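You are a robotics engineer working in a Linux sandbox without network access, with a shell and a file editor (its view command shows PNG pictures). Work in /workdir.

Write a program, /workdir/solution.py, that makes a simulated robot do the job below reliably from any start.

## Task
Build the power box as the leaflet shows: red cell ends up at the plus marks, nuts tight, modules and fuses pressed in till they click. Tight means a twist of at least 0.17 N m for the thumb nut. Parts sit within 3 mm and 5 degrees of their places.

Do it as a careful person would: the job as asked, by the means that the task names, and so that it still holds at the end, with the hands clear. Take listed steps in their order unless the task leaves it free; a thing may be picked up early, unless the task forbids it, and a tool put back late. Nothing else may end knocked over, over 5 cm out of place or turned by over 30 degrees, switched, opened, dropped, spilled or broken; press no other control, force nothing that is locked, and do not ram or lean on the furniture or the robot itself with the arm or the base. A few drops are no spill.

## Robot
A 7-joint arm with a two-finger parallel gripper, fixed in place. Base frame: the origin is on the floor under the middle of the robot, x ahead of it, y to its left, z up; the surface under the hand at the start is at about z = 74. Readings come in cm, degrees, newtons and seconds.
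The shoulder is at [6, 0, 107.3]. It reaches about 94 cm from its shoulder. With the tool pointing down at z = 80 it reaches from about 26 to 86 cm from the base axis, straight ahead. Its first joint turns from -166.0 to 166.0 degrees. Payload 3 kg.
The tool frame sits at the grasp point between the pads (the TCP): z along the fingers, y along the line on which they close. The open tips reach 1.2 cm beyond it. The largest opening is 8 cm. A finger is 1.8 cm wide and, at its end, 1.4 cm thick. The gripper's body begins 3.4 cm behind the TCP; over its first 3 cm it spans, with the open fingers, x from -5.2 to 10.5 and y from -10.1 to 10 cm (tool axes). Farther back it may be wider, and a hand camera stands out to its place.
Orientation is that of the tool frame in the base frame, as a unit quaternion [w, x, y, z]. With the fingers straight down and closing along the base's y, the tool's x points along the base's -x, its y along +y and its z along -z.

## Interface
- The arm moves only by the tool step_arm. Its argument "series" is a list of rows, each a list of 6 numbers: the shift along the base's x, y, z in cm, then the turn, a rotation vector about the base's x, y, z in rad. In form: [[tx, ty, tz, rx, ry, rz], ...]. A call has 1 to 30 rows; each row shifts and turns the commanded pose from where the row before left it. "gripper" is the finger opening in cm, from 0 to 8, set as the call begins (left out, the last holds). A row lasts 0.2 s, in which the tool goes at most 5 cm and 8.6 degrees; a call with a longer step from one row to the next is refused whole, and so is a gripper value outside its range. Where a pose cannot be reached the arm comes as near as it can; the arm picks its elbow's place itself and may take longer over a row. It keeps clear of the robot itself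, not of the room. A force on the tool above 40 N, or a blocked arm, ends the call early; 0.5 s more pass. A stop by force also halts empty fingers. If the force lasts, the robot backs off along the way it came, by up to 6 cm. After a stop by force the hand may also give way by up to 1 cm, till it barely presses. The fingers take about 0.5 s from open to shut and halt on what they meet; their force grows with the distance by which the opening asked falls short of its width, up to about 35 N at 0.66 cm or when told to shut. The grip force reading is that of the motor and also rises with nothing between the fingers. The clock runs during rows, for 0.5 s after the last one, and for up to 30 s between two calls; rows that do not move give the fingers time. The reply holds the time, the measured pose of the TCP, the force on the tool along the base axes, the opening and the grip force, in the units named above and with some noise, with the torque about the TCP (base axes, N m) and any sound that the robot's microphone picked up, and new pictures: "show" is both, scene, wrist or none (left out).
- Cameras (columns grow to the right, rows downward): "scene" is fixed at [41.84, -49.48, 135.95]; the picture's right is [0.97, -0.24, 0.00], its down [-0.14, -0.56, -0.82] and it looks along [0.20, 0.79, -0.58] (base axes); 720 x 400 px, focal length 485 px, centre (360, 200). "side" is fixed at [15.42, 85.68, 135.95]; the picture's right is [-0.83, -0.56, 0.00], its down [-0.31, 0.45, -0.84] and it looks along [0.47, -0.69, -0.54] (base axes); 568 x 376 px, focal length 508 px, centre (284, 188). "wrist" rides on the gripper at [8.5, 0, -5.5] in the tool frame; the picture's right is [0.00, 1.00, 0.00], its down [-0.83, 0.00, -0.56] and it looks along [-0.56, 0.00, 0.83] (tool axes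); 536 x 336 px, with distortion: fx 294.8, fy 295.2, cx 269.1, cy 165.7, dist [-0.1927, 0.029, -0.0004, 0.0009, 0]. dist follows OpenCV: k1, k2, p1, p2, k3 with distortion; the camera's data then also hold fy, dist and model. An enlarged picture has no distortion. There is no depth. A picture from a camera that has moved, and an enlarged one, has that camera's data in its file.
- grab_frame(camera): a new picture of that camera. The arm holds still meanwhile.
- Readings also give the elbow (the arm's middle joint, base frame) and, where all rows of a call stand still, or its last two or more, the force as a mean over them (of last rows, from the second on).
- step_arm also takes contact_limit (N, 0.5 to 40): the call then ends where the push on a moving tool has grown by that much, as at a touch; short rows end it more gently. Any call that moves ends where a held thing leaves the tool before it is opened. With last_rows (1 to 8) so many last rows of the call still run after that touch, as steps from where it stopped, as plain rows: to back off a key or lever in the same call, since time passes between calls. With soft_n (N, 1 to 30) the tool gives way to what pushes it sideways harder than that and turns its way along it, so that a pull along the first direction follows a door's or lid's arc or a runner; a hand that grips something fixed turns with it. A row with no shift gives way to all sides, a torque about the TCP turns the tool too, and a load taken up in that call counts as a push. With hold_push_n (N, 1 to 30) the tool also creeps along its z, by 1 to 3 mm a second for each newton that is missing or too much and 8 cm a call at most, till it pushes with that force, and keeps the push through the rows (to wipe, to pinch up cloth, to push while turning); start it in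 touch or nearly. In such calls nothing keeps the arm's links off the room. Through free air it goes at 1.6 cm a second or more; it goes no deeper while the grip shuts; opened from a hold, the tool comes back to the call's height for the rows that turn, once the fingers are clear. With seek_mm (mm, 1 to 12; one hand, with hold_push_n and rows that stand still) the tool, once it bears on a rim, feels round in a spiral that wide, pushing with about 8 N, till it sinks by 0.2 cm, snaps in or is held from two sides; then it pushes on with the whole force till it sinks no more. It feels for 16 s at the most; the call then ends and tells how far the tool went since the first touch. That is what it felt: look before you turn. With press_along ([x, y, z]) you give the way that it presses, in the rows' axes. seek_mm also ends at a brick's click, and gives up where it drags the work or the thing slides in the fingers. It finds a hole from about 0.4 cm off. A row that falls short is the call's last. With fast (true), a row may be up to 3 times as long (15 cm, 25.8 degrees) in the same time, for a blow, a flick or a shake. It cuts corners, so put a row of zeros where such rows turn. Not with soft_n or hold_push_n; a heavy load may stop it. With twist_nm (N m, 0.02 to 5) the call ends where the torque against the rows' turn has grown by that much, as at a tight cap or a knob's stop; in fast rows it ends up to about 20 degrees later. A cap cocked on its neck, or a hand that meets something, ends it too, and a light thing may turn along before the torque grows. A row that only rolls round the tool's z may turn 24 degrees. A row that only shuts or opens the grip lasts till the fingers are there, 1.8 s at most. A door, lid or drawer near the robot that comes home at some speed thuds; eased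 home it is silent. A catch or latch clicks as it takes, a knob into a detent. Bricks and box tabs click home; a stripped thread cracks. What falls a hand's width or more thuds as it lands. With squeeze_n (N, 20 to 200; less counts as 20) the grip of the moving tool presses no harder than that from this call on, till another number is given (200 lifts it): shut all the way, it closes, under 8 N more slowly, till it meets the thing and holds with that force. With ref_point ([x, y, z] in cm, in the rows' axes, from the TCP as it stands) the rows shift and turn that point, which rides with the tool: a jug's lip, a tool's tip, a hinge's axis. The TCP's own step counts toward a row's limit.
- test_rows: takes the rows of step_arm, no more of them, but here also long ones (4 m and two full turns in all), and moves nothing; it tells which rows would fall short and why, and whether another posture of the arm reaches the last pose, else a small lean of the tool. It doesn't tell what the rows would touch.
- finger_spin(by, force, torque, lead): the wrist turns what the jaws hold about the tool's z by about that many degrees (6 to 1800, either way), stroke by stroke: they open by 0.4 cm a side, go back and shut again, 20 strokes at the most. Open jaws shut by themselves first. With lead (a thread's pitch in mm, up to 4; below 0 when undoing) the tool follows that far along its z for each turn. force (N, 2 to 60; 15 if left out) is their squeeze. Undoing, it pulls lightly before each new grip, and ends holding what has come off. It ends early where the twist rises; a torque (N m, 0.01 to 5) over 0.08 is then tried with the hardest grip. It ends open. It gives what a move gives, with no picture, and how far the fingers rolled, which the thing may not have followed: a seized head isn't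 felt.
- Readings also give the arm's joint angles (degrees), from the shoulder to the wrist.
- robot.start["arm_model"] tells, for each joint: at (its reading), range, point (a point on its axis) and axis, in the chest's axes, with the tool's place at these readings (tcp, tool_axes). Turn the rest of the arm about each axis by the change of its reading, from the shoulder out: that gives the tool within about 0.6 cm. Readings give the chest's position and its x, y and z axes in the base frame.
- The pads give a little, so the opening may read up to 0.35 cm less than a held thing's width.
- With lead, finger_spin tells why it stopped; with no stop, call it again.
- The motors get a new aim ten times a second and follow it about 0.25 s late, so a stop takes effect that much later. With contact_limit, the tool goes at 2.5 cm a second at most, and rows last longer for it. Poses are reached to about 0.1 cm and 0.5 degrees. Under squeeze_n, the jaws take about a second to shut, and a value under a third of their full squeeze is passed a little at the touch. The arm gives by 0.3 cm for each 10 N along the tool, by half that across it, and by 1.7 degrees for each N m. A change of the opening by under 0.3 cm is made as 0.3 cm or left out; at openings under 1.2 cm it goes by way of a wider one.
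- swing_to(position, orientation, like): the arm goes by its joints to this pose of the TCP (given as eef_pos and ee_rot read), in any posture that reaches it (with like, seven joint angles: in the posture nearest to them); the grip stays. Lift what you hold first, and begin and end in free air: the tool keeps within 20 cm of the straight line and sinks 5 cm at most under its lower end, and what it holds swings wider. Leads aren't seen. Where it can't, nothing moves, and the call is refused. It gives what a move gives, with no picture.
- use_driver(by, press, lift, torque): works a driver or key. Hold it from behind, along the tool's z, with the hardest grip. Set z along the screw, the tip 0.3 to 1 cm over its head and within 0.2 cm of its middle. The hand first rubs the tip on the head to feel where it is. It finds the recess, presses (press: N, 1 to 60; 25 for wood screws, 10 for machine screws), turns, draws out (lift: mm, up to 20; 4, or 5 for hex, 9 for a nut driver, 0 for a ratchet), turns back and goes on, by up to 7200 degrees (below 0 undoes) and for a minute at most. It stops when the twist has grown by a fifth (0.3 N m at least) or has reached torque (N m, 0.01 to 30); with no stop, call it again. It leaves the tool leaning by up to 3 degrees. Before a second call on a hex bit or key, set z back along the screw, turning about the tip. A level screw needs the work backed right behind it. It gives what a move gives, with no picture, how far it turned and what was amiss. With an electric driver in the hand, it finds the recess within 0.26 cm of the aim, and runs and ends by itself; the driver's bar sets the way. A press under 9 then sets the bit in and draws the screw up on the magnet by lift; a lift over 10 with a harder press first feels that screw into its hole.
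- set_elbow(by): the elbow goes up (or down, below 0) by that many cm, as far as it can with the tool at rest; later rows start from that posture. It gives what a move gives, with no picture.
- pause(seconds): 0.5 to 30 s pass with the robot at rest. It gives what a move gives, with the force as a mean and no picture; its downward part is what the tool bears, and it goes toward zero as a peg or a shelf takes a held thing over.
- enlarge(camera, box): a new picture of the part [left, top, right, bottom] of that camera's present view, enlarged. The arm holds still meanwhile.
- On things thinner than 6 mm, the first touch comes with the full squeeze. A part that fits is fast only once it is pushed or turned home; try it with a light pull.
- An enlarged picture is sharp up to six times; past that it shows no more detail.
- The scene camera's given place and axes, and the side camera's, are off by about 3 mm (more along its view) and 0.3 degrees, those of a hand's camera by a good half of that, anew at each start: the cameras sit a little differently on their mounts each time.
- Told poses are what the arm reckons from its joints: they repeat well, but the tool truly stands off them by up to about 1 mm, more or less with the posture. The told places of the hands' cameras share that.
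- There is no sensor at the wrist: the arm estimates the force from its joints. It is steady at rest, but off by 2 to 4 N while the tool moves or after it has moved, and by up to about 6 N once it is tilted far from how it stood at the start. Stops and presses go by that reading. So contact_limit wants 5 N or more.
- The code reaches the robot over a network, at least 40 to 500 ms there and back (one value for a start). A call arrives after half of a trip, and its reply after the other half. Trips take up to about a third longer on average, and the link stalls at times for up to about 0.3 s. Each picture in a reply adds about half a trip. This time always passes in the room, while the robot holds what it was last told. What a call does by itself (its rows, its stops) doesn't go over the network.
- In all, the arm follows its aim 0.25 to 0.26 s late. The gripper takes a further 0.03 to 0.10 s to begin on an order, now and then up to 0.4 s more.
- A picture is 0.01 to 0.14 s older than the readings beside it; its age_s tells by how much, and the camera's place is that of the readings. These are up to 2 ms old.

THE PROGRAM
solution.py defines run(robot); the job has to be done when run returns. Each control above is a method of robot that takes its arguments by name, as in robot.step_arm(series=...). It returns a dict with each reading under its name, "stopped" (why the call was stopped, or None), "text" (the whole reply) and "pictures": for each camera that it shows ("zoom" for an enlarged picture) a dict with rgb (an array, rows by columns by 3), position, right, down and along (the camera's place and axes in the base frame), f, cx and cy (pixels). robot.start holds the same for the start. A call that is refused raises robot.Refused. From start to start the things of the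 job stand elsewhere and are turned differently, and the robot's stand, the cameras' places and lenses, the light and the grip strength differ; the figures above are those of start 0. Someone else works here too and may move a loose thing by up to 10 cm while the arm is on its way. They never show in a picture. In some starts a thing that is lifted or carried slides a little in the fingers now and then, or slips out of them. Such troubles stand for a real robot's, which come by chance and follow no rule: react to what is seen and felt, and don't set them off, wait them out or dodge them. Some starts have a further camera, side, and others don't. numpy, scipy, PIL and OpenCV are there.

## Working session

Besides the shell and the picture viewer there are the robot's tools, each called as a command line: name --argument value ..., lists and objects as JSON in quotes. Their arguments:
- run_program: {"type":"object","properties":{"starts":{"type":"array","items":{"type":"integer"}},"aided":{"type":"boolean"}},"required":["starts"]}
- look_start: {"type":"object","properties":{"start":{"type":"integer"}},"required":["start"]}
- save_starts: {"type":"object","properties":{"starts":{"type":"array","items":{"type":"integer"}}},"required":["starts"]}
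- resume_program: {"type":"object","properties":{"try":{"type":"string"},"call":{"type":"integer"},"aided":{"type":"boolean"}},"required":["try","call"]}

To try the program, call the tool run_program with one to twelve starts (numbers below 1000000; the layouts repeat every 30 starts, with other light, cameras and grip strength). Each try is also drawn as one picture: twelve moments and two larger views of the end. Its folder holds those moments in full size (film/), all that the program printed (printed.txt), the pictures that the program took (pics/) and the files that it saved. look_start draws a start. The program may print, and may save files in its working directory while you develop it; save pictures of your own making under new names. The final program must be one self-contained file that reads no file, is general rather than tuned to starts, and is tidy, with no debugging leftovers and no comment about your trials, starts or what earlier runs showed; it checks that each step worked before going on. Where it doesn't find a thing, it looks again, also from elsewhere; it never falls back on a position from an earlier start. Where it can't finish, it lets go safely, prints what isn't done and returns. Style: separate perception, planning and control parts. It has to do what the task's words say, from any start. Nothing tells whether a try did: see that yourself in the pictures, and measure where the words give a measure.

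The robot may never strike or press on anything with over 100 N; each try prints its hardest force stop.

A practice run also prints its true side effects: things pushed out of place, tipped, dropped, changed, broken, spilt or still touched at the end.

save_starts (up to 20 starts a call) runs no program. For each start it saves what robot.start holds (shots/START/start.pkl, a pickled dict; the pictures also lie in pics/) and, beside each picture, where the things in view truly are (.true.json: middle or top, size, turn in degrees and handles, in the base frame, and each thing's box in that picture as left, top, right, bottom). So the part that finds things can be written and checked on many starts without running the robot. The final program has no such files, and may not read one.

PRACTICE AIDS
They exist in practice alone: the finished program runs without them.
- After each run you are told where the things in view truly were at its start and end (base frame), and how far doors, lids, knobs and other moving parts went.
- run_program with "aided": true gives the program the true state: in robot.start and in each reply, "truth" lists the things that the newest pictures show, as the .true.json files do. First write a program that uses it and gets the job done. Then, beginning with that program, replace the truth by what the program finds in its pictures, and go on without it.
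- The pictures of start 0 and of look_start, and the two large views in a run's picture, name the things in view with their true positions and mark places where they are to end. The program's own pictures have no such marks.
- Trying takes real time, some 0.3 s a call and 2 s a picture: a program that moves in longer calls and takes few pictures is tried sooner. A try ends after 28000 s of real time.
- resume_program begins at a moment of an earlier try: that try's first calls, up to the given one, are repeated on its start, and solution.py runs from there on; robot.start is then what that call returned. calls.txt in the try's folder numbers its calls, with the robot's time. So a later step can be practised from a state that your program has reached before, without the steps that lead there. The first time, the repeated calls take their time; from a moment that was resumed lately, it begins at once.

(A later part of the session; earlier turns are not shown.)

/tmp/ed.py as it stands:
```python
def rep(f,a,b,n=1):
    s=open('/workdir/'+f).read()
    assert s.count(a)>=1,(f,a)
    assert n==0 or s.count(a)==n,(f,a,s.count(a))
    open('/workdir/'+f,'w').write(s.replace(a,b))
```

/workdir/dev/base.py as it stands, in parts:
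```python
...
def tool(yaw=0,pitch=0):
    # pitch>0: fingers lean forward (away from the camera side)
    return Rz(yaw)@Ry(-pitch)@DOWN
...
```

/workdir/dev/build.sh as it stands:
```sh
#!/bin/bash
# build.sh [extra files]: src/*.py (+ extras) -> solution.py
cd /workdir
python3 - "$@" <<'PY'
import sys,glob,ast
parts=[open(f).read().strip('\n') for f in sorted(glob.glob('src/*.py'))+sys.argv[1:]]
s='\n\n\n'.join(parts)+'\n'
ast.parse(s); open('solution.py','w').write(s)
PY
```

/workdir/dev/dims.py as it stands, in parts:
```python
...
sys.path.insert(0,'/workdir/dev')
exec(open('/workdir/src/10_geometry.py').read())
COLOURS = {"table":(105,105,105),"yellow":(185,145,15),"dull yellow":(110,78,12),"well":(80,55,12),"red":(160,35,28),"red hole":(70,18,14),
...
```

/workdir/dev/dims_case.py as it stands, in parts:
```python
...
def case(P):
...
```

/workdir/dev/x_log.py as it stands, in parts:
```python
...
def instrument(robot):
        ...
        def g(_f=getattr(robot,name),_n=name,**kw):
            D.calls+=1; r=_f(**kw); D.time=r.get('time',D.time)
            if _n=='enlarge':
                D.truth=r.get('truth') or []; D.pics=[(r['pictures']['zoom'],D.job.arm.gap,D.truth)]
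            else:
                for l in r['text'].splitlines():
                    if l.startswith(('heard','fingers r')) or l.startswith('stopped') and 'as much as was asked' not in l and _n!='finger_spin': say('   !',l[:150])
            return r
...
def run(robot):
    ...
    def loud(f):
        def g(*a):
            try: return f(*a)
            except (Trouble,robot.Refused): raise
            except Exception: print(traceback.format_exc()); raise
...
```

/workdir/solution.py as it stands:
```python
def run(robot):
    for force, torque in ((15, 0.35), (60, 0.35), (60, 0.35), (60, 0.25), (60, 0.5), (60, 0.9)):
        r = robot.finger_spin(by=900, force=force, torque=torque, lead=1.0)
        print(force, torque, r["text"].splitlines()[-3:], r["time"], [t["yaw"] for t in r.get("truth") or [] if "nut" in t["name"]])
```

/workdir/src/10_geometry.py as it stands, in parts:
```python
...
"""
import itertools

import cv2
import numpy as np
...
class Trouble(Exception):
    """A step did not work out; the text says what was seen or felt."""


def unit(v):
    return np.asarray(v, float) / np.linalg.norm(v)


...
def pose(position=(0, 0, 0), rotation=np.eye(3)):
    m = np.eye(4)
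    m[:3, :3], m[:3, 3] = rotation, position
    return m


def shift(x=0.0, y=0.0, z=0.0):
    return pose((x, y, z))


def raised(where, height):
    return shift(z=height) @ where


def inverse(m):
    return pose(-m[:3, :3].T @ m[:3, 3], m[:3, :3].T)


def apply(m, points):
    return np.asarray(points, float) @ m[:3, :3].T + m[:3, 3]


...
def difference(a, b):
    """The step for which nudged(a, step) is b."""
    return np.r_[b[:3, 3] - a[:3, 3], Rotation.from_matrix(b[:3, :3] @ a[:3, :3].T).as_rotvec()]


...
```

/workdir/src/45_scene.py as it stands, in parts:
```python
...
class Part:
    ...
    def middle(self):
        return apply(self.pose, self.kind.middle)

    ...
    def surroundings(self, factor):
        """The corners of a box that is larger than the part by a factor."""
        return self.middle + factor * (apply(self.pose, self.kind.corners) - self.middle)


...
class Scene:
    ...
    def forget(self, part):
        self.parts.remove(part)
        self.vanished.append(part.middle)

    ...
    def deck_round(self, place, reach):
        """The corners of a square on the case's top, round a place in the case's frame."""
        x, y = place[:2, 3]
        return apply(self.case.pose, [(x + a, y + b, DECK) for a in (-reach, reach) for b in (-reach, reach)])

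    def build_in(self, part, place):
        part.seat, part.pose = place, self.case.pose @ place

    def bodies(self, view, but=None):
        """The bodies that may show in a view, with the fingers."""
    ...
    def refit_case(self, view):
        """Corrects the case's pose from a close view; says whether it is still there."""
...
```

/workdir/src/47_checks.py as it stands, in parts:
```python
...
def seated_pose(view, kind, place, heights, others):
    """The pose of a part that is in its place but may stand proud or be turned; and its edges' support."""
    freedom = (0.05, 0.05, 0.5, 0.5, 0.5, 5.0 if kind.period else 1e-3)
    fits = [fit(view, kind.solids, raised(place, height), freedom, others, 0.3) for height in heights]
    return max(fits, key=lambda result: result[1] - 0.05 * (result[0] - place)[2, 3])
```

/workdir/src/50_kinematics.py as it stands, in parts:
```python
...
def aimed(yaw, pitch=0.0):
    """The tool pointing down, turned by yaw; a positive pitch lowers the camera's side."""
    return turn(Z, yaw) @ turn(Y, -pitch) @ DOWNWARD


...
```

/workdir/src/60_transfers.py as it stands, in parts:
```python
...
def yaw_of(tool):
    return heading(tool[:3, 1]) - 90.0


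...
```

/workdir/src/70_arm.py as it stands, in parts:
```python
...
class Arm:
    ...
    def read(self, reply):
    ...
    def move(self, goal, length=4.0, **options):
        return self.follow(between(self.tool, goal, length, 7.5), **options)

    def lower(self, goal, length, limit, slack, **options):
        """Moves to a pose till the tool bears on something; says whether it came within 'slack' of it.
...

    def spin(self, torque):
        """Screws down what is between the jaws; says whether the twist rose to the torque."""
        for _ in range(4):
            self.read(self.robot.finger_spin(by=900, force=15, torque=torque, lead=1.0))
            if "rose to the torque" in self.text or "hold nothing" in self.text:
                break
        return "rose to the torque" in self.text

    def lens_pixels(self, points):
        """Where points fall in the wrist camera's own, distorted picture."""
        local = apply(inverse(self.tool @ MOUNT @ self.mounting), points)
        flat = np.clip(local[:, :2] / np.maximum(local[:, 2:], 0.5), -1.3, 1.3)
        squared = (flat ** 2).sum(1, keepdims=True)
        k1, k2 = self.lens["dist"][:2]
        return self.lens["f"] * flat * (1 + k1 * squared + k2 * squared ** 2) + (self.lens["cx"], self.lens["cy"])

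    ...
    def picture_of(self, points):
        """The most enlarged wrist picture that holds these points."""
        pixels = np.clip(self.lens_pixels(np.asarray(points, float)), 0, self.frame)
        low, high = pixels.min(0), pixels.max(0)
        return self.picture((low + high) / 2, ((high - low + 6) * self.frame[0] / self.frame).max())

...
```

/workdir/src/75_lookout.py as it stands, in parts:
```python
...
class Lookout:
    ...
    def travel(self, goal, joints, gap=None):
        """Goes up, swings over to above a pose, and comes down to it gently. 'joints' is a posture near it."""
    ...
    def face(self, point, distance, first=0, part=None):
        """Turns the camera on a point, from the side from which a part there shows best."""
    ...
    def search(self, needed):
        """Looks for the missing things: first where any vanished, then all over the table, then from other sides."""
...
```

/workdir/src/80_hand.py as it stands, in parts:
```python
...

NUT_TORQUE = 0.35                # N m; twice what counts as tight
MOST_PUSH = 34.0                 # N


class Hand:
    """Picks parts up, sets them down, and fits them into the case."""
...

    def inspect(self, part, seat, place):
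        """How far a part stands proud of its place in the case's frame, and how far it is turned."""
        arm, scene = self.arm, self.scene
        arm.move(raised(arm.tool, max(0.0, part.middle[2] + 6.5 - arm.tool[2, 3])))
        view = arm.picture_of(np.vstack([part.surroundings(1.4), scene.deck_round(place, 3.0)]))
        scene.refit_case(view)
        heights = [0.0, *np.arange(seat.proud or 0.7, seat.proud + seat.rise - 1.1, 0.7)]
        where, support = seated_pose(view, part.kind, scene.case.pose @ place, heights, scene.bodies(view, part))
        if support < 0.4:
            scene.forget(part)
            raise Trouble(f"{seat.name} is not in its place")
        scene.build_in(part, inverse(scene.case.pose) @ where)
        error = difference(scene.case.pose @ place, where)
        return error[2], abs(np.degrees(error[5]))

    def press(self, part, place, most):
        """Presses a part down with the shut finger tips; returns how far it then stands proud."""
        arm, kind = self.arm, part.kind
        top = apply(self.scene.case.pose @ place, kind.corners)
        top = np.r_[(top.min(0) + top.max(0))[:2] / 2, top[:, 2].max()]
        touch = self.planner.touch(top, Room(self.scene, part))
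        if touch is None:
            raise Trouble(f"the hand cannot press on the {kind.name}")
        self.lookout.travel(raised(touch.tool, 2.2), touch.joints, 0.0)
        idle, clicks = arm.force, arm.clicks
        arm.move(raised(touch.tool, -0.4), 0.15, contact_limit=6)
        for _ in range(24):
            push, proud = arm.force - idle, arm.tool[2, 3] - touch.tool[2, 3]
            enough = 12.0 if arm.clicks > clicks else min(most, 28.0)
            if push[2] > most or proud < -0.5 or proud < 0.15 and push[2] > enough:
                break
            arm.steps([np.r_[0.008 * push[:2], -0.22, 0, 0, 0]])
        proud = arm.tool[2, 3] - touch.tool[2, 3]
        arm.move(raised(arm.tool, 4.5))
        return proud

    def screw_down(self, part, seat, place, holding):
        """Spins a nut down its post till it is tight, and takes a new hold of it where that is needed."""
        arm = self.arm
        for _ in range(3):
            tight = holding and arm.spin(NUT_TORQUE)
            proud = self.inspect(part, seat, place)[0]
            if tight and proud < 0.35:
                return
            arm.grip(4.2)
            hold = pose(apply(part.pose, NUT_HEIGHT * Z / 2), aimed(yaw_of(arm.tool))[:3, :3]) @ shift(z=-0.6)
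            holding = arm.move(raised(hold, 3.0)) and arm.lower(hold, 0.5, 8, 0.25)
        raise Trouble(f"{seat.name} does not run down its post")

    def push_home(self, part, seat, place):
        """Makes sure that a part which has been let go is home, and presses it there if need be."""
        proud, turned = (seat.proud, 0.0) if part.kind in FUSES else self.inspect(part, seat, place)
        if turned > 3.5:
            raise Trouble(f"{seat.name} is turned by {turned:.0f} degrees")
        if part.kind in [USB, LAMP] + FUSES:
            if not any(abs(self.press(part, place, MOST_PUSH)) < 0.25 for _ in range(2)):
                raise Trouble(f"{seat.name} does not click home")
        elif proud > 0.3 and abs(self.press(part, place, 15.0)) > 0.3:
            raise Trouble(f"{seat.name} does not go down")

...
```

```bash
cd /workdir && python3 - <<'EOF'
exec(open('/workdir/dev/ed.py').read())
rep('src/10_geometry.py','import itertools\n','import itertools\nimport re\n')
rep('src/10_geometry.py','''    """A step did not work out; the text says what was seen or felt."""
''','''    """A step did not work out; the text says what was seen or felt."""


class DeadEnd(Exception):
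    """A step cannot be done, and trying it again would do harm."""
''')
s=open('/workdir/src/70_arm.py').read()
a=s.index('    def spin('); b=s.index('    def lens_pixels')
s=s[:a]+'''    def spin(self, squeeze, torque):
        """Screws down what is between the jaws till it stops; returns the twist that the wrist felt then."""
        for _ in range(4):
            self.read(self.robot.finger_spin(by=900, force=squeeze, torque=torque, lead=1.0))
            if "stopped" in self.text:
                break
        slipping = re.search(r"at about ([\\d.]+) N m", self.text)
        return torque if "rose to the torque" in self.text else float(slipping[1]) if slipping else 0.0

'''+s[b:]
open('/workdir/src/70_arm.py','w').write(s)
s=open('/workdir/src/80_hand.py').read()
a=s.index('    def screw_down('); b=s.index('    def push_home')
s=s[:a]+'''    def screw_down(self, part, seat, place, holding):
        """Runs a nut down its post and tightens it with a firm grip; takes a new hold where that is needed."""
        arm = self.arm
        facing, joints = aimed(yaw_of(arm.tool))[:3, :3], arm.joints
        if holding:
            arm.spin(LIGHT_SQUEEZE, NUT_TORQUE)
        for _ in range(4):
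            twist = arm.spin(FIRM_SQUEEZE, NUT_TORQUE) if holding else 0.0
            if self.inspect(part, seat, place)[0] < 0.35 and twist >= SURELY_TIGHT:
                return
            hold = pose(apply(part.pose, NUT_HEIGHT * Z / 2), facing) @ shift(z=-0.6)
            self.lookout.travel(raised(hold, 3.0), joints, 4.2)
            holding = arm.lower(hold, 0.5, 8, 0.25)
        raise DeadEnd(f"{seat.name} does not get tight on its post")

'''+s[b:]
a=s.index('    def inspect('); b=s.index('    def press')
s=s[:a]+'''    def inspect(self, part, seat, place):
        """How far a part stands proud of its place in the case's frame, and how far it is turned."""
        arm, scene = self.arm, self.scene
        arm.move(raised(arm.tool, max(0.0, part.middle[2] + 6.5 - arm.tool[2, 3])))
        heights = [0.0, *np.arange(seat.proud or 0.7, seat.proud + seat.rise - 1.1, 0.7)]
        for side in (None, 1, 2):
            if side:
                self.lookout.face(part.middle, 20.0, side, part)
            view = arm.picture_of(np.vstack([part.surroundings(1.4), scene.deck_round(place, 3.0)]))
            scene.refit_case(view)
            where, support = seated_pose(view, part.kind, scene.case.pose @ place, heights, scene.bodies(view, part))
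            if support > (0.6 if side else 0.4):
                scene.build_in(part, inverse(scene.case.pose) @ where)
                error = difference(scene.case.pose @ place, where)
                return error[2], abs(np.degrees(error[5]))
        scene.forget(part)
        raise Trouble(f"{seat.name} is not in its place")

'''+s[b:]
open('/workdir/src/80_hand.py','w').write(s)
rep('src/80_hand.py','''NUT_TORQUE = 0.35                # N m; twice what counts as tight
''','''NUT_TORQUE = 0.35                # N m; twice what counts as tight
SURELY_TIGHT = 0.25              # N m; tight, with room for the error of the reading
LIGHT_SQUEEZE = 15               # N
FIRM_SQUEEZE = 60                # N; more than the gripper has
''')
rep('dev/x_log.py',"if l.startswith(('heard','fingers r')) or l.startswith('stopped') and 'as much as was asked' not in l and _n!='finger_spin'","if l.startswith(('heard','fingers r')) or l.startswith('stopped') and 'as much as was asked' not in l")
rep('dev/x_log.py',"except (Trouble,robot.Refused): raise","except (Trouble,DeadEnd,robot.Refused): raise")
EOF
dev/build.sh dev/x_log.py; cat dev/x_fuse.py | head -40; ls dev
```

```text
def build(job):
    job.lookout.find_case(); job.steps=build_steps(job.lookout.calibrate())
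    arm,hand,sc=job.arm,job.hand,job.scene
    seat=job.steps[-1][0]; kind=seat.kind
    def peek(tag,part):
        v=arm.picture_of(part.surroundings(2.5)); t=true_of(kind,part.middle); say('   ',tag,t and (f2(t['centre']),t['tilt'],t['yaw']),'tool',f2(arm.tool[:3,3]),f2(arm.force,1),'gap',arm.gap)
        return t
    job.lookout.search([kind]); n=0
    for i in range(16):
        try:
            job.lookout.search([kind]); part=job.lookout.examine(sc.loose(kind)[0],0)
            if part is None: continue
            move=job.strategy.next_move(part,seat)[1]
            hand.pick(part,move); hand.carry(move.path)
            if move.target[2,2]<.9: hand.set_down(move.target); continue
            hand.measure_hold(); goal=move.target@sc.hold; sc.held=None; part.pose=move.target
            while n<40:
                var=n%2; n+=1
                arm.move(raised(goal,0.9)); arm.lower(raised(goal,-0.4),0.12,5,0.75)
                say('TRY',n,'variant',var,'pitch',round(pitch_of(goal)),'gap',arm.gap,f2(arm.force,1),'dz',round(arm.tool[2,3]-goal[2,3],2))
                arm.grip(arm.gap+(0.7,1.8)[var]); t0=arm.tool
                arm.move(raised(arm.tool,3.0),1.0); t=peek('open',part)
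                if t is None or t['tilt']>20: break
                d=np.r_[(t['centre']-part.middle)[:2],0]*0.7
                arm.move(shift(*d)@raised(goal,0.5),1.0,gripper=4.9); arm.move(shift(*d)@raised(goal,0.1)); arm.grip(0.0)
            if n>=40: break
            sc.forget(part)
        except job.troubles as e: print('setback',e); job.recover()
Job.build=build
base.py
brief.sh
build.sh
caseP.pkl
caseP2.pkl
dims.py
dims_case.py
dims_case2.py
dims_case3.py
dims_pad.py
dims_parts.py
ed.py
handgrid.py
lib.py
mount0.pkl
rep.py
sh.py
sheet.py
src_036
t_case.py
t_det.py
t_fam.py
t_far.py
t_hold.py
t_hold2.py
t_hold3.py
t_logs.py
t_odd.py
t_plan.py
t_strat.py
t_upd.py
truth.py
x_1.py
x_exp.py
x_fuse.py
x_log.py
x_log_036.py
x_survey.py
x_t0.py
```

```bash
cd /workdir && ls src dev && cat dev/build.sh && wc -l src/*.py && awk 'length>120' src/*.py | head
```

```text
dev:
base.py
brief.sh
build.sh
caseP.pkl
caseP2.pkl
dims.py
dims_case.py
dims_case2.py
dims_case3.py
dims_pad.py
dims_parts.py
ed.py
handgrid.py
lib.py
mount0.pkl
rep.py
sh.py
sheet.py
src_036
t_case.py
t_det.py
t_fam.py
t_far.py
t_hold.py
t_hold2.py
t_hold3.py
t_logs.py
t_odd.py
t_plan.py
t_strat.py
t_upd.py
truth.py
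x_1.py
x_exp.py
x_fuse.py
x_log.py
x_log_036.py
x_survey.py
x_t0.py

src:
10_geometry.py
20_models.py
30_vision.py
35_calibration.py
40_finding.py
45_scene.py
47_checks.py
50_kinematics.py
55_room.py
60_transfers.py
65_steps.py
70_arm.py
75_lookout.py
80_hand.py
90_job.py
#!/bin/bash
# build.sh [extra files]: src/*.py (+ extras) -> solution.py
cd /workdir
python3 - "$@" <<'PY'
import sys,glob,ast
parts=[open(f).read().strip('\n') for f in sorted(glob.glob('src/*.py'))+sys.argv[1:]]
s='\n\n\n'.join(parts)+'\n'
ast.parse(s); open('solution.py','w').write(s)
PY
   157 src/10_geometry.py
   225 src/20_models.py
   188 src/30_vision.py
    23 src/35_calibration.py
   198 src/40_finding.py
   257 src/45_scene.py
    42 src/47_checks.py
    87 src/50_kinematics.py
    76 src/55_room.py
   241 src/60_transfers.py
   229 src/65_steps.py
   105 src/70_arm.py
   115 src/75_lookout.py
   280 src/80_hand.py
   114 src/90_job.py
  2337 total
```

```bash
cd /workdir && cat src/70_arm.py src/75_lookout.py src/80_hand.py src/90_job.py
```

```text
# ======================================================================================
# Control: the arm, the gripper and the wrist camera
# ======================================================================================

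STILL = [0.0] * 6


class Arm:
    """Drives the robot and keeps its latest readings. Moves start from the measured pose."""

    def __init__(self, robot):
        self.robot = robot
        self.kinematics = Kinematics(robot.start["arm_model"], np.array(robot.start["chest position"]))
        self.lens = robot.start["pictures"]["wrist"]
        self.frame = np.array(self.lens["rgb"].shape[1::-1])
        self.gain, self.mounting, self.clicks = None, np.eye(4), 0
        self.read(robot.start)

    def read(self, reply):
        w, x, y, z = reply["ee_rot"]
        self.tool = pose(reply["eef_pos"], Rotation.from_quat([x, y, z, w]).as_matrix())
        self.joints = np.array(reply["joint angles"], float)
        self.gap, self.force = reply["finger_gap"], np.array(reply["ft_force"], float)
        self.gripping = self.gap > 0.25 and reply["gripper_force"] > 10.0
        self.stopped, self.text = reply["stopped"], reply["text"]
        sounds = " ".join(line for line in self.text.splitlines() if line.startswith("heard"))
        self.clicks += "snap" in sounds or "click" in sounds

    def steps(self, rows, **options):
        """Runs rows of shifts and turns; says whether they all ran."""
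        for first in range(0, len(rows), 30):
            self.read(self.robot.step_arm(series=np.array(rows[first:first + 30], float).tolist(), **options))
            if self.stopped:
                return False
        return True

    def follow(self, path, **options):
        """Goes through poses, in straight rows from each to the next."""
        poses = [self.tool]
        for goal in path:
            poses += between(poses[-1], goal, 4.5, 8.2)
        return self.steps([difference(a, b) for a, b in zip(poses, poses[1:])], **options)

    def move(self, goal, length=4.0, **options):
        return self.follow(between(self.tool, goal, length, 7.5), **options)

    def lower(self, goal, length, limit, slack, **options):
        """Moves to a pose till the tool bears on something; says whether it came within 'slack' of it.

        The force reading wanders, so a stop is believed only when a second try gets no farther.
        """
        left = np.inf
        while not self.move(goal, length, contact_limit=limit, **options) and apart(self.tool, goal)[0] > slack:
            before, left = left, apart(self.tool, goal)[0]
            if left > before - 0.3:
                break
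        return apart(self.tool, goal)[0] <= slack

    def swing(self, goal, joints):
        x, y, z, w = Rotation.from_matrix(goal[:3, :3]).as_quat().tolist()
        self.read(self.robot.swing_to(position=goal[:3, 3].tolist(), orientation=[w, x, y, z], like=joints.tolist()))
        if apart(self.tool, goal)[0] > 1.0:
            raise Trouble("the arm did not get to where it was sent")

    def grip(self, opening):
        self.steps([STILL] * (2 + int(abs(opening - self.gap) > 1.5)), gripper=float(np.clip(opening, 0.0, 8.0)))

    def spin(self, squeeze, torque):
        """Screws down what is between the jaws till it stops; returns the twist that the wrist felt then."""
        for _ in range(4):
            self.read(self.robot.finger_spin(by=900, force=squeeze, torque=torque, lead=1.0))
            if "stopped" in self.text:
                break
        slipping = re.search(r"at about ([\d.]+) N m", self.text)
        return torque if "rose to the torque" in self.text else float(slipping[1]) if slipping else 0.0

    def lens_pixels(self, points):
        """Where points fall in the wrist camera's own, distorted picture."""
        local = apply(inverse(self.tool @ MOUNT @ self.mounting), points)
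        flat = np.clip(local[:, :2] / np.maximum(local[:, 2:], 0.5), -1.3, 1.3)
        squared = (flat ** 2).sum(1, keepdims=True)
        k1, k2 = self.lens["dist"][:2]
        return self.lens["f"] * flat * (1 + k1 * squared + k2 * squared ** 2) + (self.lens["cx"], self.lens["cy"])

    def picture(self, centre, width):
        """An enlarged wrist picture, 'width' pixels of the camera's own wide."""
        size = np.clip(width, self.frame[0] / 6, self.frame[0]) * self.frame / self.frame[0]
        low = np.clip(np.asarray(centre) - size / 2, 0, self.frame - size)
        picture = self.robot.enlarge(camera="wrist", box=[int(v) for v in np.r_[low, low + size]])["pictures"]["zoom"]
        if self.gain is None:
            self.gain = white_balance(picture["rgb"])
        return View(picture, self.gap, self.gain, self.mounting)

    def picture_of(self, points):
        """The most enlarged wrist picture that holds these points."""
        pixels = np.clip(self.lens_pixels(np.asarray(points, float)), 0, self.frame)
        low, high = pixels.min(0), pixels.max(0)
        return self.picture((low + high) / 2, ((high - low + 6) * self.frame[0] / self.frame).max())

    def picture_ahead(self):
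        """All that the wrist camera sees over the finger tips."""
        rows = self.lens_pixels(apply(self.tool, [(0.9, 0.0, TIP)]))[0, 1]
        return self.picture((self.frame[0] / 2, rows / 2), rows * self.frame[0] / self.frame[1])


# ======================================================================================
# Control: getting about and looking round
# ======================================================================================

class Lookout:
    """Takes the hand from place to place, high over the things, and keeps the scene up to date."""

    TURNS = (0, 50, -50, 100, -100, 25, -25, 75, -75)
    PITCHES = (-15, -5, 5, 15, 25, 35)

    def __init__(self, arm, planner, scene):
        self.arm, self.planner, self.scene = arm, planner, scene
        self.not_found = []

    def rise(self):
        left = self.scene.table + SAFE_HEIGHT + CELL_LENGTH * bool(self.scene.held) - self.arm.tool[2, 3]
        if left > 0.5:
            self.arm.move(raised(self.arm.tool, left))

    def travel(self, goal, joints, gap=None):
        """Goes up, swings over to above a pose, and comes down to it gently. 'joints' is a posture near it."""
        arm, room = self.arm, Room(self.scene)
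        overhead = self.planner.overhead(goal, joints, room)
        if not overhead:
            raise Trouble("the arm cannot come down there from above")
        self.rise()
        if not self.planner.swings_clear(arm.joints, overhead[1], arm.gap, room):
            for end in (arm.tool, overhead[0]):
                drawn_in = pose(np.r_[52.0 * unit(end[:2, 3]), self.scene.table + 34.0], aimed(yaw_of(end))[:3, :3])
                posture = arm.kinematics.posture(drawn_in)
                if posture is not None:
                    arm.swing(drawn_in, posture)
        arm.swing(*overhead)
        self.scene.track(arm.tool)
        if gap is not None and not arm.lower(goal, 2.0, 12, 0.5, gripper=float(gap)):
            raise Trouble("the hand met something on its way down")

    def face(self, point, distance, first=0, part=None):
        """Turns the camera on a point, from the side from which a part there shows best."""
        standing = part and part.kind in FUSES and abs(part.pose[2, 2]) > 0.9
        slant = 2 if standing or part and first % 2 else 0
        found, turns, pitches = [], np.roll(self.TURNS, -first), np.roll(self.PITCHES, -slant)
        for tool, joints in self.planner.viewpoints(point, distance, Room(self.scene), turns, pitches):
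            found.append((self.scene.hidden_share(part, (tool @ MOUNT)[:3, 3]) if part else 0.0, tool, joints))
            if found[-1][0] < 0.08:
                break
        if found:
            self.travel(*min(found, key=lambda entry: round(entry[0], 1))[1:])
        return bool(found)

    def look_at(self, point, distance, first=0, part=None):
        if self.face(point, distance, first, part):
            self.scene.update(self.arm.picture_ahead())

    def examine(self, part, first):
        """Looks at a part and all round it; returns it as it is now, or None if it is gone."""
        scene = self.scene
        self.look_at(part.middle, 26.0, first, part)
        part = scene.nearest(part.kind, part.middle, 5.0)
        if part and part.kind in [USB, NUT] + FUSES:
            scene.update(self.arm.picture_of(part.surroundings(2.2)), doubted=part)
            return scene.nearest(part.kind, part.middle, 3.0)
        return part

    def find_case(self, attempt=0):
        """Takes wide views of the table till the case is found, and the leaflet, whose drawings look like it."""
        for y, first in itertools.product((10.0, 45.0, -30.0), (0, 1)):
            if self.face(np.array([68.0, y, self.scene.table]), 50.0, first + 2 * attempt):
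                self.scene.update(self.arm.picture(self.arm.frame / 2, self.arm.frame[0]))
            if self.scene.of(CASE) and self.scene.of(LEAFLET):
                break
        if not self.scene.of(CASE):
            raise Trouble("the case is nowhere to be seen")

    def calibrate(self, attempt):
        """Finds how the camera sits on the hand and how high the table is; returns the plus wells."""
        arm, scene, pads, views = self.arm, self.scene, [], []
        arm.grip(2.0)
        for first in (0, 3, 4):
            if self.face(scene.case.middle - 1.3 * Z, 30.0, first + attempt):
                views.append(arm.picture_of(apply(scene.case.pose, CASE.body[1].vertices * (1.1, 1.15, 1.0))))
                if len(pads) < 2:
                    tips = apply(arm.tool, [(1.2, y, z) for y in (-3.2, 3.2) for z in (-0.8, 1.6)])
                    pads.append((arm.picture_of(tips), arm.gap))
        if not views:
            raise Trouble("the case is out of reach")
        start = settled(views[0], CASE, scene.case.pose, scene.bodies(views[0], scene.case), 0.8)[0]
        mounting, case, support = calibrate(pads, [(view, scene.bodies(view, scene.case)) for view in views], start)
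        if support < 0.55:
            scene.forget(scene.case)
            raise Trouble("the views of the case do not agree")
        arm.mounting = mounting
        for part in scene.parts:
            part.pose = raised(part.pose, case[2, 3] - scene.table)
        scene.table = case[2, 3]
        scene.place_case(case)
        return plus_wells(views, case)

    def search(self, needed):
        """Looks for the missing things: first where any vanished, then all over the table, then from other sides."""
        scene = self.scene
        tiles = [np.array([x, scene.case.middle[1] + y, scene.table]) for x, y in
                 ((76, 0), (76, 33), (48, 33), (48, 0), (48, -33), (76, -33))]
        looks = [(point, 36.0, 0) for point in scene.vanished[::-1][:2]] + [(tile, 41.0, 0) for tile in tiles]
        looks += [(point, 30.0, side) for point in scene.vanished[::-1][:2] for side in (3, 4)]
        looks += [(tile + (3.0 * side, 9.0 * side, 0), 36.0, 1 + (side < 0)) for side in (1, -1) for tile in tiles]
        for point, distance, first in looks:
            if all(kind in self.not_found and kind not in needed for kind in scene.missing()):
                break
            self.look_at(point, distance, first)
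        scene.vanished, self.not_found = [], scene.missing()
        if CASE in self.not_found:
            self.find_case()


# ======================================================================================
# Control: handling the parts
# ======================================================================================

NUT_TORQUE = 0.35                # N m; twice what counts as tight
SURELY_TIGHT = 0.25              # N m; tight, with room for the error of the reading
LIGHT_SQUEEZE = 15               # N
FIRM_SQUEEZE = 60                # N; more than the gripper has
MOST_PUSH = 34.0                 # N


class Hand:
    """Picks parts up, sets them down, and fits them into the case."""

    def __init__(self, arm, planner, scene, lookout):
        self.arm, self.planner, self.scene, self.lookout = arm, planner, scene, lookout
        self.width, self.rest = 0.0, None

    def approach(self, part, tool, joints, gap):
        """Hovers over a part and checks its pose; returns the tool's pose corrected to it."""
        planned = part.pose
        self.lookout.travel(self.planner.hover(tool, gap, Room(self.scene, part)), joints, gap)
        self.scene.update(self.arm.picture_of(part.surroundings(1.7)))
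        goal = part.pose @ inverse(planned) @ tool
        far, wide = apart(tool, goal)
        if part not in self.scene.parts or far > 0.7 or wide > 10.0:
            raise Trouble(f"the {part.kind.name} is not where it was")
        return goal

    def pick(self, part, transfer):
        arm, scene, grasp = self.arm, self.scene, transfer.grasp
        goal = self.approach(part, grasp.tool, transfer.joints, grasp.opening)
        if not (arm.lower(raised(goal, 2.5), 1.0, 10, 0.5) and arm.lower(goal, 0.5, 8, 0.25)):
            raise Trouble(f"the fingers met something beside the {part.kind.name}")
        arm.grip(0.0)
        if not -0.5 < arm.gap - grasp.width < 0.2:
            arm.grip(grasp.opening)
            scene.forget(part)
            raise Trouble(f"the fingers did not close on the {part.kind.name} as they should")
        self.width, self.rest = arm.gap, part.kind.resting(part.pose)
        scene.held, scene.hold = part, grasp.hold @ shift(*difference(goal, arm.tool)[:3] @ goal[:3, :3] * (1, 0, 1))

    def check_grip(self):
        """Keeps the held part's pose up to date, or gives the part up for lost."""
        scene, part = self.scene, self.scene.held
        if "left the tool" in self.arm.text or self.arm.gap < self.width - 0.45:
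            scene.forget(part)
            scene.vanished.append(np.r_[self.arm.tool[:2, 3], scene.table + 2.0])
            scene.held = None
            raise Trouble(f"the {part.kind.name} slipped out of the fingers")
        scene.track(self.arm.tool)

    def carry(self, path):
        level = max(p[2, 3] for p in path)
        across = max(i for i, p in enumerate(path) if p[2, 3] > level - 0.01) + 1
        done = self.arm.follow(path[:across])
        self.check_grip()
        if done and level > path[-1][2, 3] + 0.05:
            self.arm.lower(path[-1], 1.0, 12, 0.4)
            self.check_grip()
        if apart(self.arm.tool, path[-1])[0] > 0.8:
            raise Trouble(f"the {self.scene.held.kind.name} was stopped on its way")

    def measure_hold(self, also=()):
        """Sees how the part sits in the fingers. Returns the picture, which holds the other points too;
        or None if the part has slid too far to be sure of it."""
        scene, part = self.scene, self.scene.held
        view = self.arm.picture_of(np.vstack([part.surroundings(1.25), *also]))
        where, support = held_pose(view, part.kind, part.pose, self.arm.tool, scene.bodies(view, part))
        if support < 0.35:
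            return None
        part.pose, scene.hold = where, inverse(where) @ self.arm.tool
        return view

    def release(self, gently=False):
        """Opens the fingers. Easing the squeeze first keeps a light part from springing away."""
        gap = self.arm.gap
        if gently and gap > 1.2:
            self.arm.grip(gap + 0.1)
        self.arm.grip(gap + 0.8)
        self.scene.held = None

    def set_down(self, target):
        """Sets the held part on the table. One that may be left leaning has to be found again."""
        arm, part = self.arm, self.scene.held
        sure = self.measure_hold() is not None
        goal = shift(*apply(target, part.kind.middle) - part.middle) @ arm.tool
        goal = raised(goal, table_lift(goal, self.scene.table - 0.1))
        if sure:
            arm.move(raised(goal, 0.9))
        touched = arm.lower(raised(goal, -0.7), 0.12, 5, 1.1)
        self.check_grip()
        if sure and not touched:
            raise Trouble(f"the {part.kind.name} met something above the table")
        self.release(gently=True)
        part.pose, part.sharpness = target, 0.0
        if not sure or all(abs(target[2, 2] - rest[2, 2]) > 0.01 for rest in part.kind.rests):
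            self.scene.forget(part)
        arm.move(raised(arm.tool, 3.0), 1.0)

    def put_aside(self, strategy, first):
        """Looks round with the part in the hand, and sets it down on a free spot as it lay before."""
        arm, scene = self.arm, self.scene
        self.check_grip()
        scene.case.sharpness = 0.0
        self.lookout.look_at(scene.case.middle, 38.0, first)
        self.check_grip()
        if not scene.of(CASE):
            self.lookout.find_case()
        grasp = Grasp(arm.tool, scene.hold, self.width, self.width, joints=arm.joints)
        transfer = strategy.to_free_spot(grasp, self.rest)
        self.carry(transfer.path)
        self.set_down(transfer.target)

    def let_go(self):
        """Lowers the held part onto whatever is under it and opens the fingers."""
        self.arm.lower(raised(self.arm.tool, self.scene.table - self.arm.tool[2, 3]), 0.5, 6, 0.3)
        self.scene.forget(self.scene.held)
        self.release()

    def drag(self, part, drag):
        """Slides a part over the table under the shut finger tips."""
        arm = self.arm
        goal = self.approach(part, drag.tool, drag.joints, 0.0)
        arm.lower(raised(goal, 0.7), 1.0, 8, 0.3)
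        arm.lower(raised(goal, -0.4), 0.12, 5, 0.75)
        if abs(arm.tool[2, 3] - goal[2, 3]) > 0.35:
            raise Trouble(f"the finger tips did not find the top of the {part.kind.name}")
        arm.move(shift(*drag.step) @ arm.tool, 0.5, hold_push_n=6, press_along=[0, 0, -1])
        part.pose, part.sharpness = shift(*drag.step) @ part.pose, 0.0
        arm.move(raised(arm.tool, 3.0), 1.0)

    def pull_case(self, drag):
        """Takes the case by a post and slides it over the table."""
        arm, scene = self.arm, self.scene
        if not arm.lower(self.approach(scene.case, drag.tool, drag.joints, 3.0), 1.0, 8, 0.3):
            raise Trouble("the fingers met something beside the post")
        arm.grip(0.0)
        start = arm.tool
        if 0.3 < arm.gap < 0.9:
            arm.move(shift(*drag.step) @ start, 0.3)
        arm.grip(3.0)
        scene.place_case(shift(*0.85 * difference(start, arm.tool)[:2]) @ scene.case.pose)
        scene.case.sharpness = 0.0
        self.lookout.look_at(scene.case.middle, 36.0)

    def ease_in(self, goal, seat):
        """Lowers the held part into its seat, feeling for the way in where it catches."""
        arm, slack = self.arm, 0.3
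        limit, beyond = (5, 0.45) if seat.kind is NUT else (10, 0.15)
        over = raised(goal, arm.tool[2, 3] - goal[2, 3] - 0.1)
        arm.follow(between(over, raised(goal, -beyond), 0.25, 7.0), contact_limit=limit)
        for feel in (False, True, False, True):
            self.check_grip()
            if arm.tool[2, 3] < goal[2, 3] + slack:
                break
            if feel:
                arm.steps([STILL] * 3, hold_push_n=8, seek_mm=4, press_along=[0, 0, -1])
            else:
                arm.move(raised(arm.tool, goal[2, 3] - beyond - arm.tool[2, 3]), 0.25, contact_limit=limit + 2)
        self.check_grip()
        off, deepest = difference(goal, arm.tool), 0.35 + seat.proud * (seat.kind is CELL)
        return -deepest < off[2] < slack and np.linalg.norm(off[:2]) < 0.65

    def insert(self, seat, local):
        """Brings the held part from above its seat to a pose in the case's frame."""
        arm, scene = self.arm, self.scene
        for _ in range(2):
            view = self.measure_hold([scene.deck_round(local, 4.0)])
            if view is None:
                raise Trouble(f"{seat.name} has slid in the fingers")
            if not scene.refit_case(view):
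                raise Trouble("the case is not where it was")
            goal = scene.case.pose @ local @ scene.hold
            if self.ease_in(goal, seat):
                return
            arm.move(raised(arm.tool, goal[2, 3] + seat.rise - arm.tool[2, 3]), 0.5)
            self.check_grip()
        raise Trouble(f"{seat.name} does not go in")

    def inspect(self, part, seat, place):
        """How far a part stands proud of its place in the case's frame, and how far it is turned."""
        arm, scene = self.arm, self.scene
        arm.move(raised(arm.tool, max(0.0, part.middle[2] + 6.5 - arm.tool[2, 3])))
        heights = [0.0, *np.arange(seat.proud or 0.7, seat.proud + seat.rise - 1.1, 0.7)]
        for side in (None, 1, 2):
            if side:
                self.lookout.face(part.middle, 20.0, side, part)
            view = arm.picture_of(np.vstack([part.surroundings(1.4), scene.deck_round(place, 3.0)]))
            scene.refit_case(view)
            where, support = seated_pose(view, part.kind, scene.case.pose @ place, heights, scene.bodies(view, part))
            if support > (0.6 if side else 0.4):
                scene.build_in(part, inverse(scene.case.pose) @ where)
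                error = difference(scene.case.pose @ place, where)
                return error[2], abs(np.degrees(error[5]))
        scene.forget(part)
        raise Trouble(f"{seat.name} is not in its place")

    def press(self, part, place, most):
        """Presses a part down with the shut finger tips; returns how far it then stands proud."""
        arm, kind = self.arm, part.kind
        top = apply(self.scene.case.pose @ place, kind.corners)
        top = np.r_[(top.min(0) + top.max(0))[:2] / 2, top[:, 2].max()]
        touch = self.planner.touch(top, Room(self.scene, part))
        if touch is None:
            raise Trouble(f"the hand cannot press on the {kind.name}")
        self.lookout.travel(raised(touch.tool, 2.2), touch.joints, 0.0)
        idle, clicks = arm.force, arm.clicks
        arm.move(raised(touch.tool, -0.4), 0.15, contact_limit=6)
        for _ in range(24):
            push, proud = arm.force - idle, arm.tool[2, 3] - touch.tool[2, 3]
            enough = 12.0 if arm.clicks > clicks else min(most, 28.0)
            if push[2] > most or proud < -0.5 or proud < 0.15 and push[2] > enough:
                break
            arm.steps([np.r_[0.008 * push[:2], -0.22, 0, 0, 0]])
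        proud = arm.tool[2, 3] - touch.tool[2, 3]
        arm.move(raised(arm.tool, 4.5))
        return proud

    def screw_down(self, part, seat, place, holding):
        """Runs a nut down its post and tightens it with a firm grip; takes a new hold where that is needed."""
        arm = self.arm
        facing, joints = aimed(yaw_of(arm.tool))[:3, :3], arm.joints
        if holding:
            arm.spin(LIGHT_SQUEEZE, NUT_TORQUE)
        for _ in range(4):
            twist = arm.spin(FIRM_SQUEEZE, NUT_TORQUE) if holding else 0.0
            if self.inspect(part, seat, place)[0] < 0.35 and twist >= SURELY_TIGHT:
                return
            hold = pose(apply(part.pose, NUT_HEIGHT * Z / 2), facing) @ shift(z=-0.6)
            self.lookout.travel(raised(hold, 3.0), joints, 4.2)
            holding = arm.lower(hold, 0.5, 8, 0.25)
        raise DeadEnd(f"{seat.name} does not get tight on its post")

    def push_home(self, part, seat, place):
        """Makes sure that a part which has been let go is home, and presses it there if need be."""
        proud, turned = (seat.proud, 0.0) if part.kind in FUSES else self.inspect(part, seat, place)
        if turned > 3.5:
            raise Trouble(f"{seat.name} is turned by {turned:.0f} degrees")
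        if part.kind in [USB, LAMP] + FUSES:
            if not any(abs(self.press(part, place, MOST_PUSH)) < 0.25 for _ in range(2)):
                raise Trouble(f"{seat.name} does not click home")
        elif proud > 0.3 and abs(self.press(part, place, 15.0)) > 0.3:
            raise Trouble(f"{seat.name} does not go down")

    def deliver(self, seat, transfer, local):
        """Takes the held part into its seat and says whether it is still held; if not, it may have dropped in."""
        scene, part = self.scene, self.scene.held
        try:
            self.carry(transfer.path)
            self.insert(seat, local)
        except Trouble as trouble:
            if scene.held or np.linalg.norm(difference(self.arm.tool, transfer.path[-1])[:2]) > 1.0:
                raise
            print("setback:", trouble)
            scene.parts.append(part)
            return False
        return True

    def fit(self, part, seat, transfer):
        """Picks a part up, fits it into its seat, and makes sure that it is home."""
        scene = self.scene
        local = inverse(scene.case.pose) @ transfer.target
        place = raised(local, -seat.proud)
        self.pick(part, transfer)
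        holding = self.deliver(seat, transfer, local)
        scene.held = None
        scene.build_in(part, place)
        try:
            if part.kind is NUT:
                self.screw_down(part, seat, place, holding)
            else:
                self.release()
                self.push_home(part, seat, place)
        except Trouble:
            part.seat = None
            raise
        scene.build_in(part, place)


# ======================================================================================
# The job
# ======================================================================================

TABLE_HEIGHT = 74.0              # roughly; the calibration refines it
COMPUTING_ERRORS = (ValueError, IndexError, QhullError, cv2.error)   # from a picture that gives too little to work on


class Job:
    """Works through the leaflet's steps; after a setback it looks again and goes on."""

    def __init__(self, robot):
        self.troubles = (Trouble, robot.Refused) + COMPUTING_ERRORS
        self.arm, self.scene = Arm(robot), Scene(TABLE_HEIGHT)
        self.planner = Planner(self.arm.kinematics)
        self.strategy, self.lookout = Strategy(self.planner, self.scene), Lookout(self.arm, self.planner, self.scene)
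        self.hand = Hand(self.arm, self.planner, self.scene, self.lookout)
        self.steps = build_steps(WELLS)

    def choose(self, seats, setbacks):
        """A loose part and an empty seat for it: the easiest pair, or another one after a setback."""
        pairs = [(part, seat) for seat in seats for part in self.scene.loose(seat.kind)]
        if not pairs:
            raise Trouble("a part is nowhere to be seen")

        def effort(pair):
            part, seat = pair
            return quarter_turns(part.pose, seat.rest), np.linalg.norm(part.middle - self.scene.case.middle)

        pairs = sorted([pair for pair in pairs if effort(pair)[0] < 2] or pairs, key=effort)
        return pairs[setbacks // 2 % len(pairs)]

    def make_move(self, seats, setbacks):
        """Moves one part: into its seat, or a step nearer to it."""
        self.planner.variety = min(0.7 * (setbacks // 2), 3.0)
        self.lookout.search([seat.kind for seat in seats])
        part, seat = self.choose(seats, setbacks)
        part = self.lookout.examine(part, setbacks)
        if part is None or not self.scene.of(CASE):
            raise Trouble(f"{seat.name} is not where it was")
        part, move, home = self.strategy.next_move(part, seat)
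        if home:
            self.hand.fit(part, seat, move)
            seats.remove(seat)
            print("in place:", seat.name)
        elif part is self.scene.case:
            self.hand.pull_case(move)
        elif isinstance(move, Drag):
            self.hand.drag(part, move)
        else:
            self.hand.pick(part, move)
            self.hand.carry(move.path)
            self.hand.set_down(move.target)

    def recover(self):
        """Empties the hand and takes it up."""
        for attempt in range(6):
            try:
                if self.scene.held and attempt < 4:
                    self.hand.put_aside(self.strategy, attempt)
                elif self.scene.held:
                    self.hand.let_go()
                elif self.arm.gripping:
                    self.hand.release()
                return self.lookout.rise()
            except self.troubles as trouble:
                print("setback:", trouble)

    def prepare(self):
        """Finds the case, calibrates the camera on it and reads its marks."""
        for attempt in range(4):
            try:
                self.lookout.find_case(attempt)
                self.steps = build_steps(self.lookout.calibrate(attempt))
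                return
            except self.troubles as trouble:
                print("setback:", trouble)
                self.recover()
        raise Trouble("gave up on the case")

    def take_step(self, seats):
        """Fills the seats of one step of the leaflet."""
        setbacks = 0
        for _ in range(10 + 8 * len(seats)):
            if not seats:
                break
            empty = len(seats)
            try:
                self.make_move(seats, setbacks)
            except self.troubles as trouble:
                print("setback:", trouble)
                setbacks += 1
                self.recover()
            setbacks *= len(seats) == empty
        if seats:
            raise Trouble("gave up on " + seats[0].name)

    def build(self):
        self.prepare()
        for seats in self.steps:
            self.take_step(seats)


def run(robot):
    job = Job(robot)
    try:
        job.build()
    except Exception as trouble:     # whatever it is, the hand still has to let go safely
        print("stopping:", trouble)
    job.recover()
    left = [seat.name for seats in job.steps for seat in seats]
    print("not done: " + ", ".join(left) if left else "the power box is built")
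```

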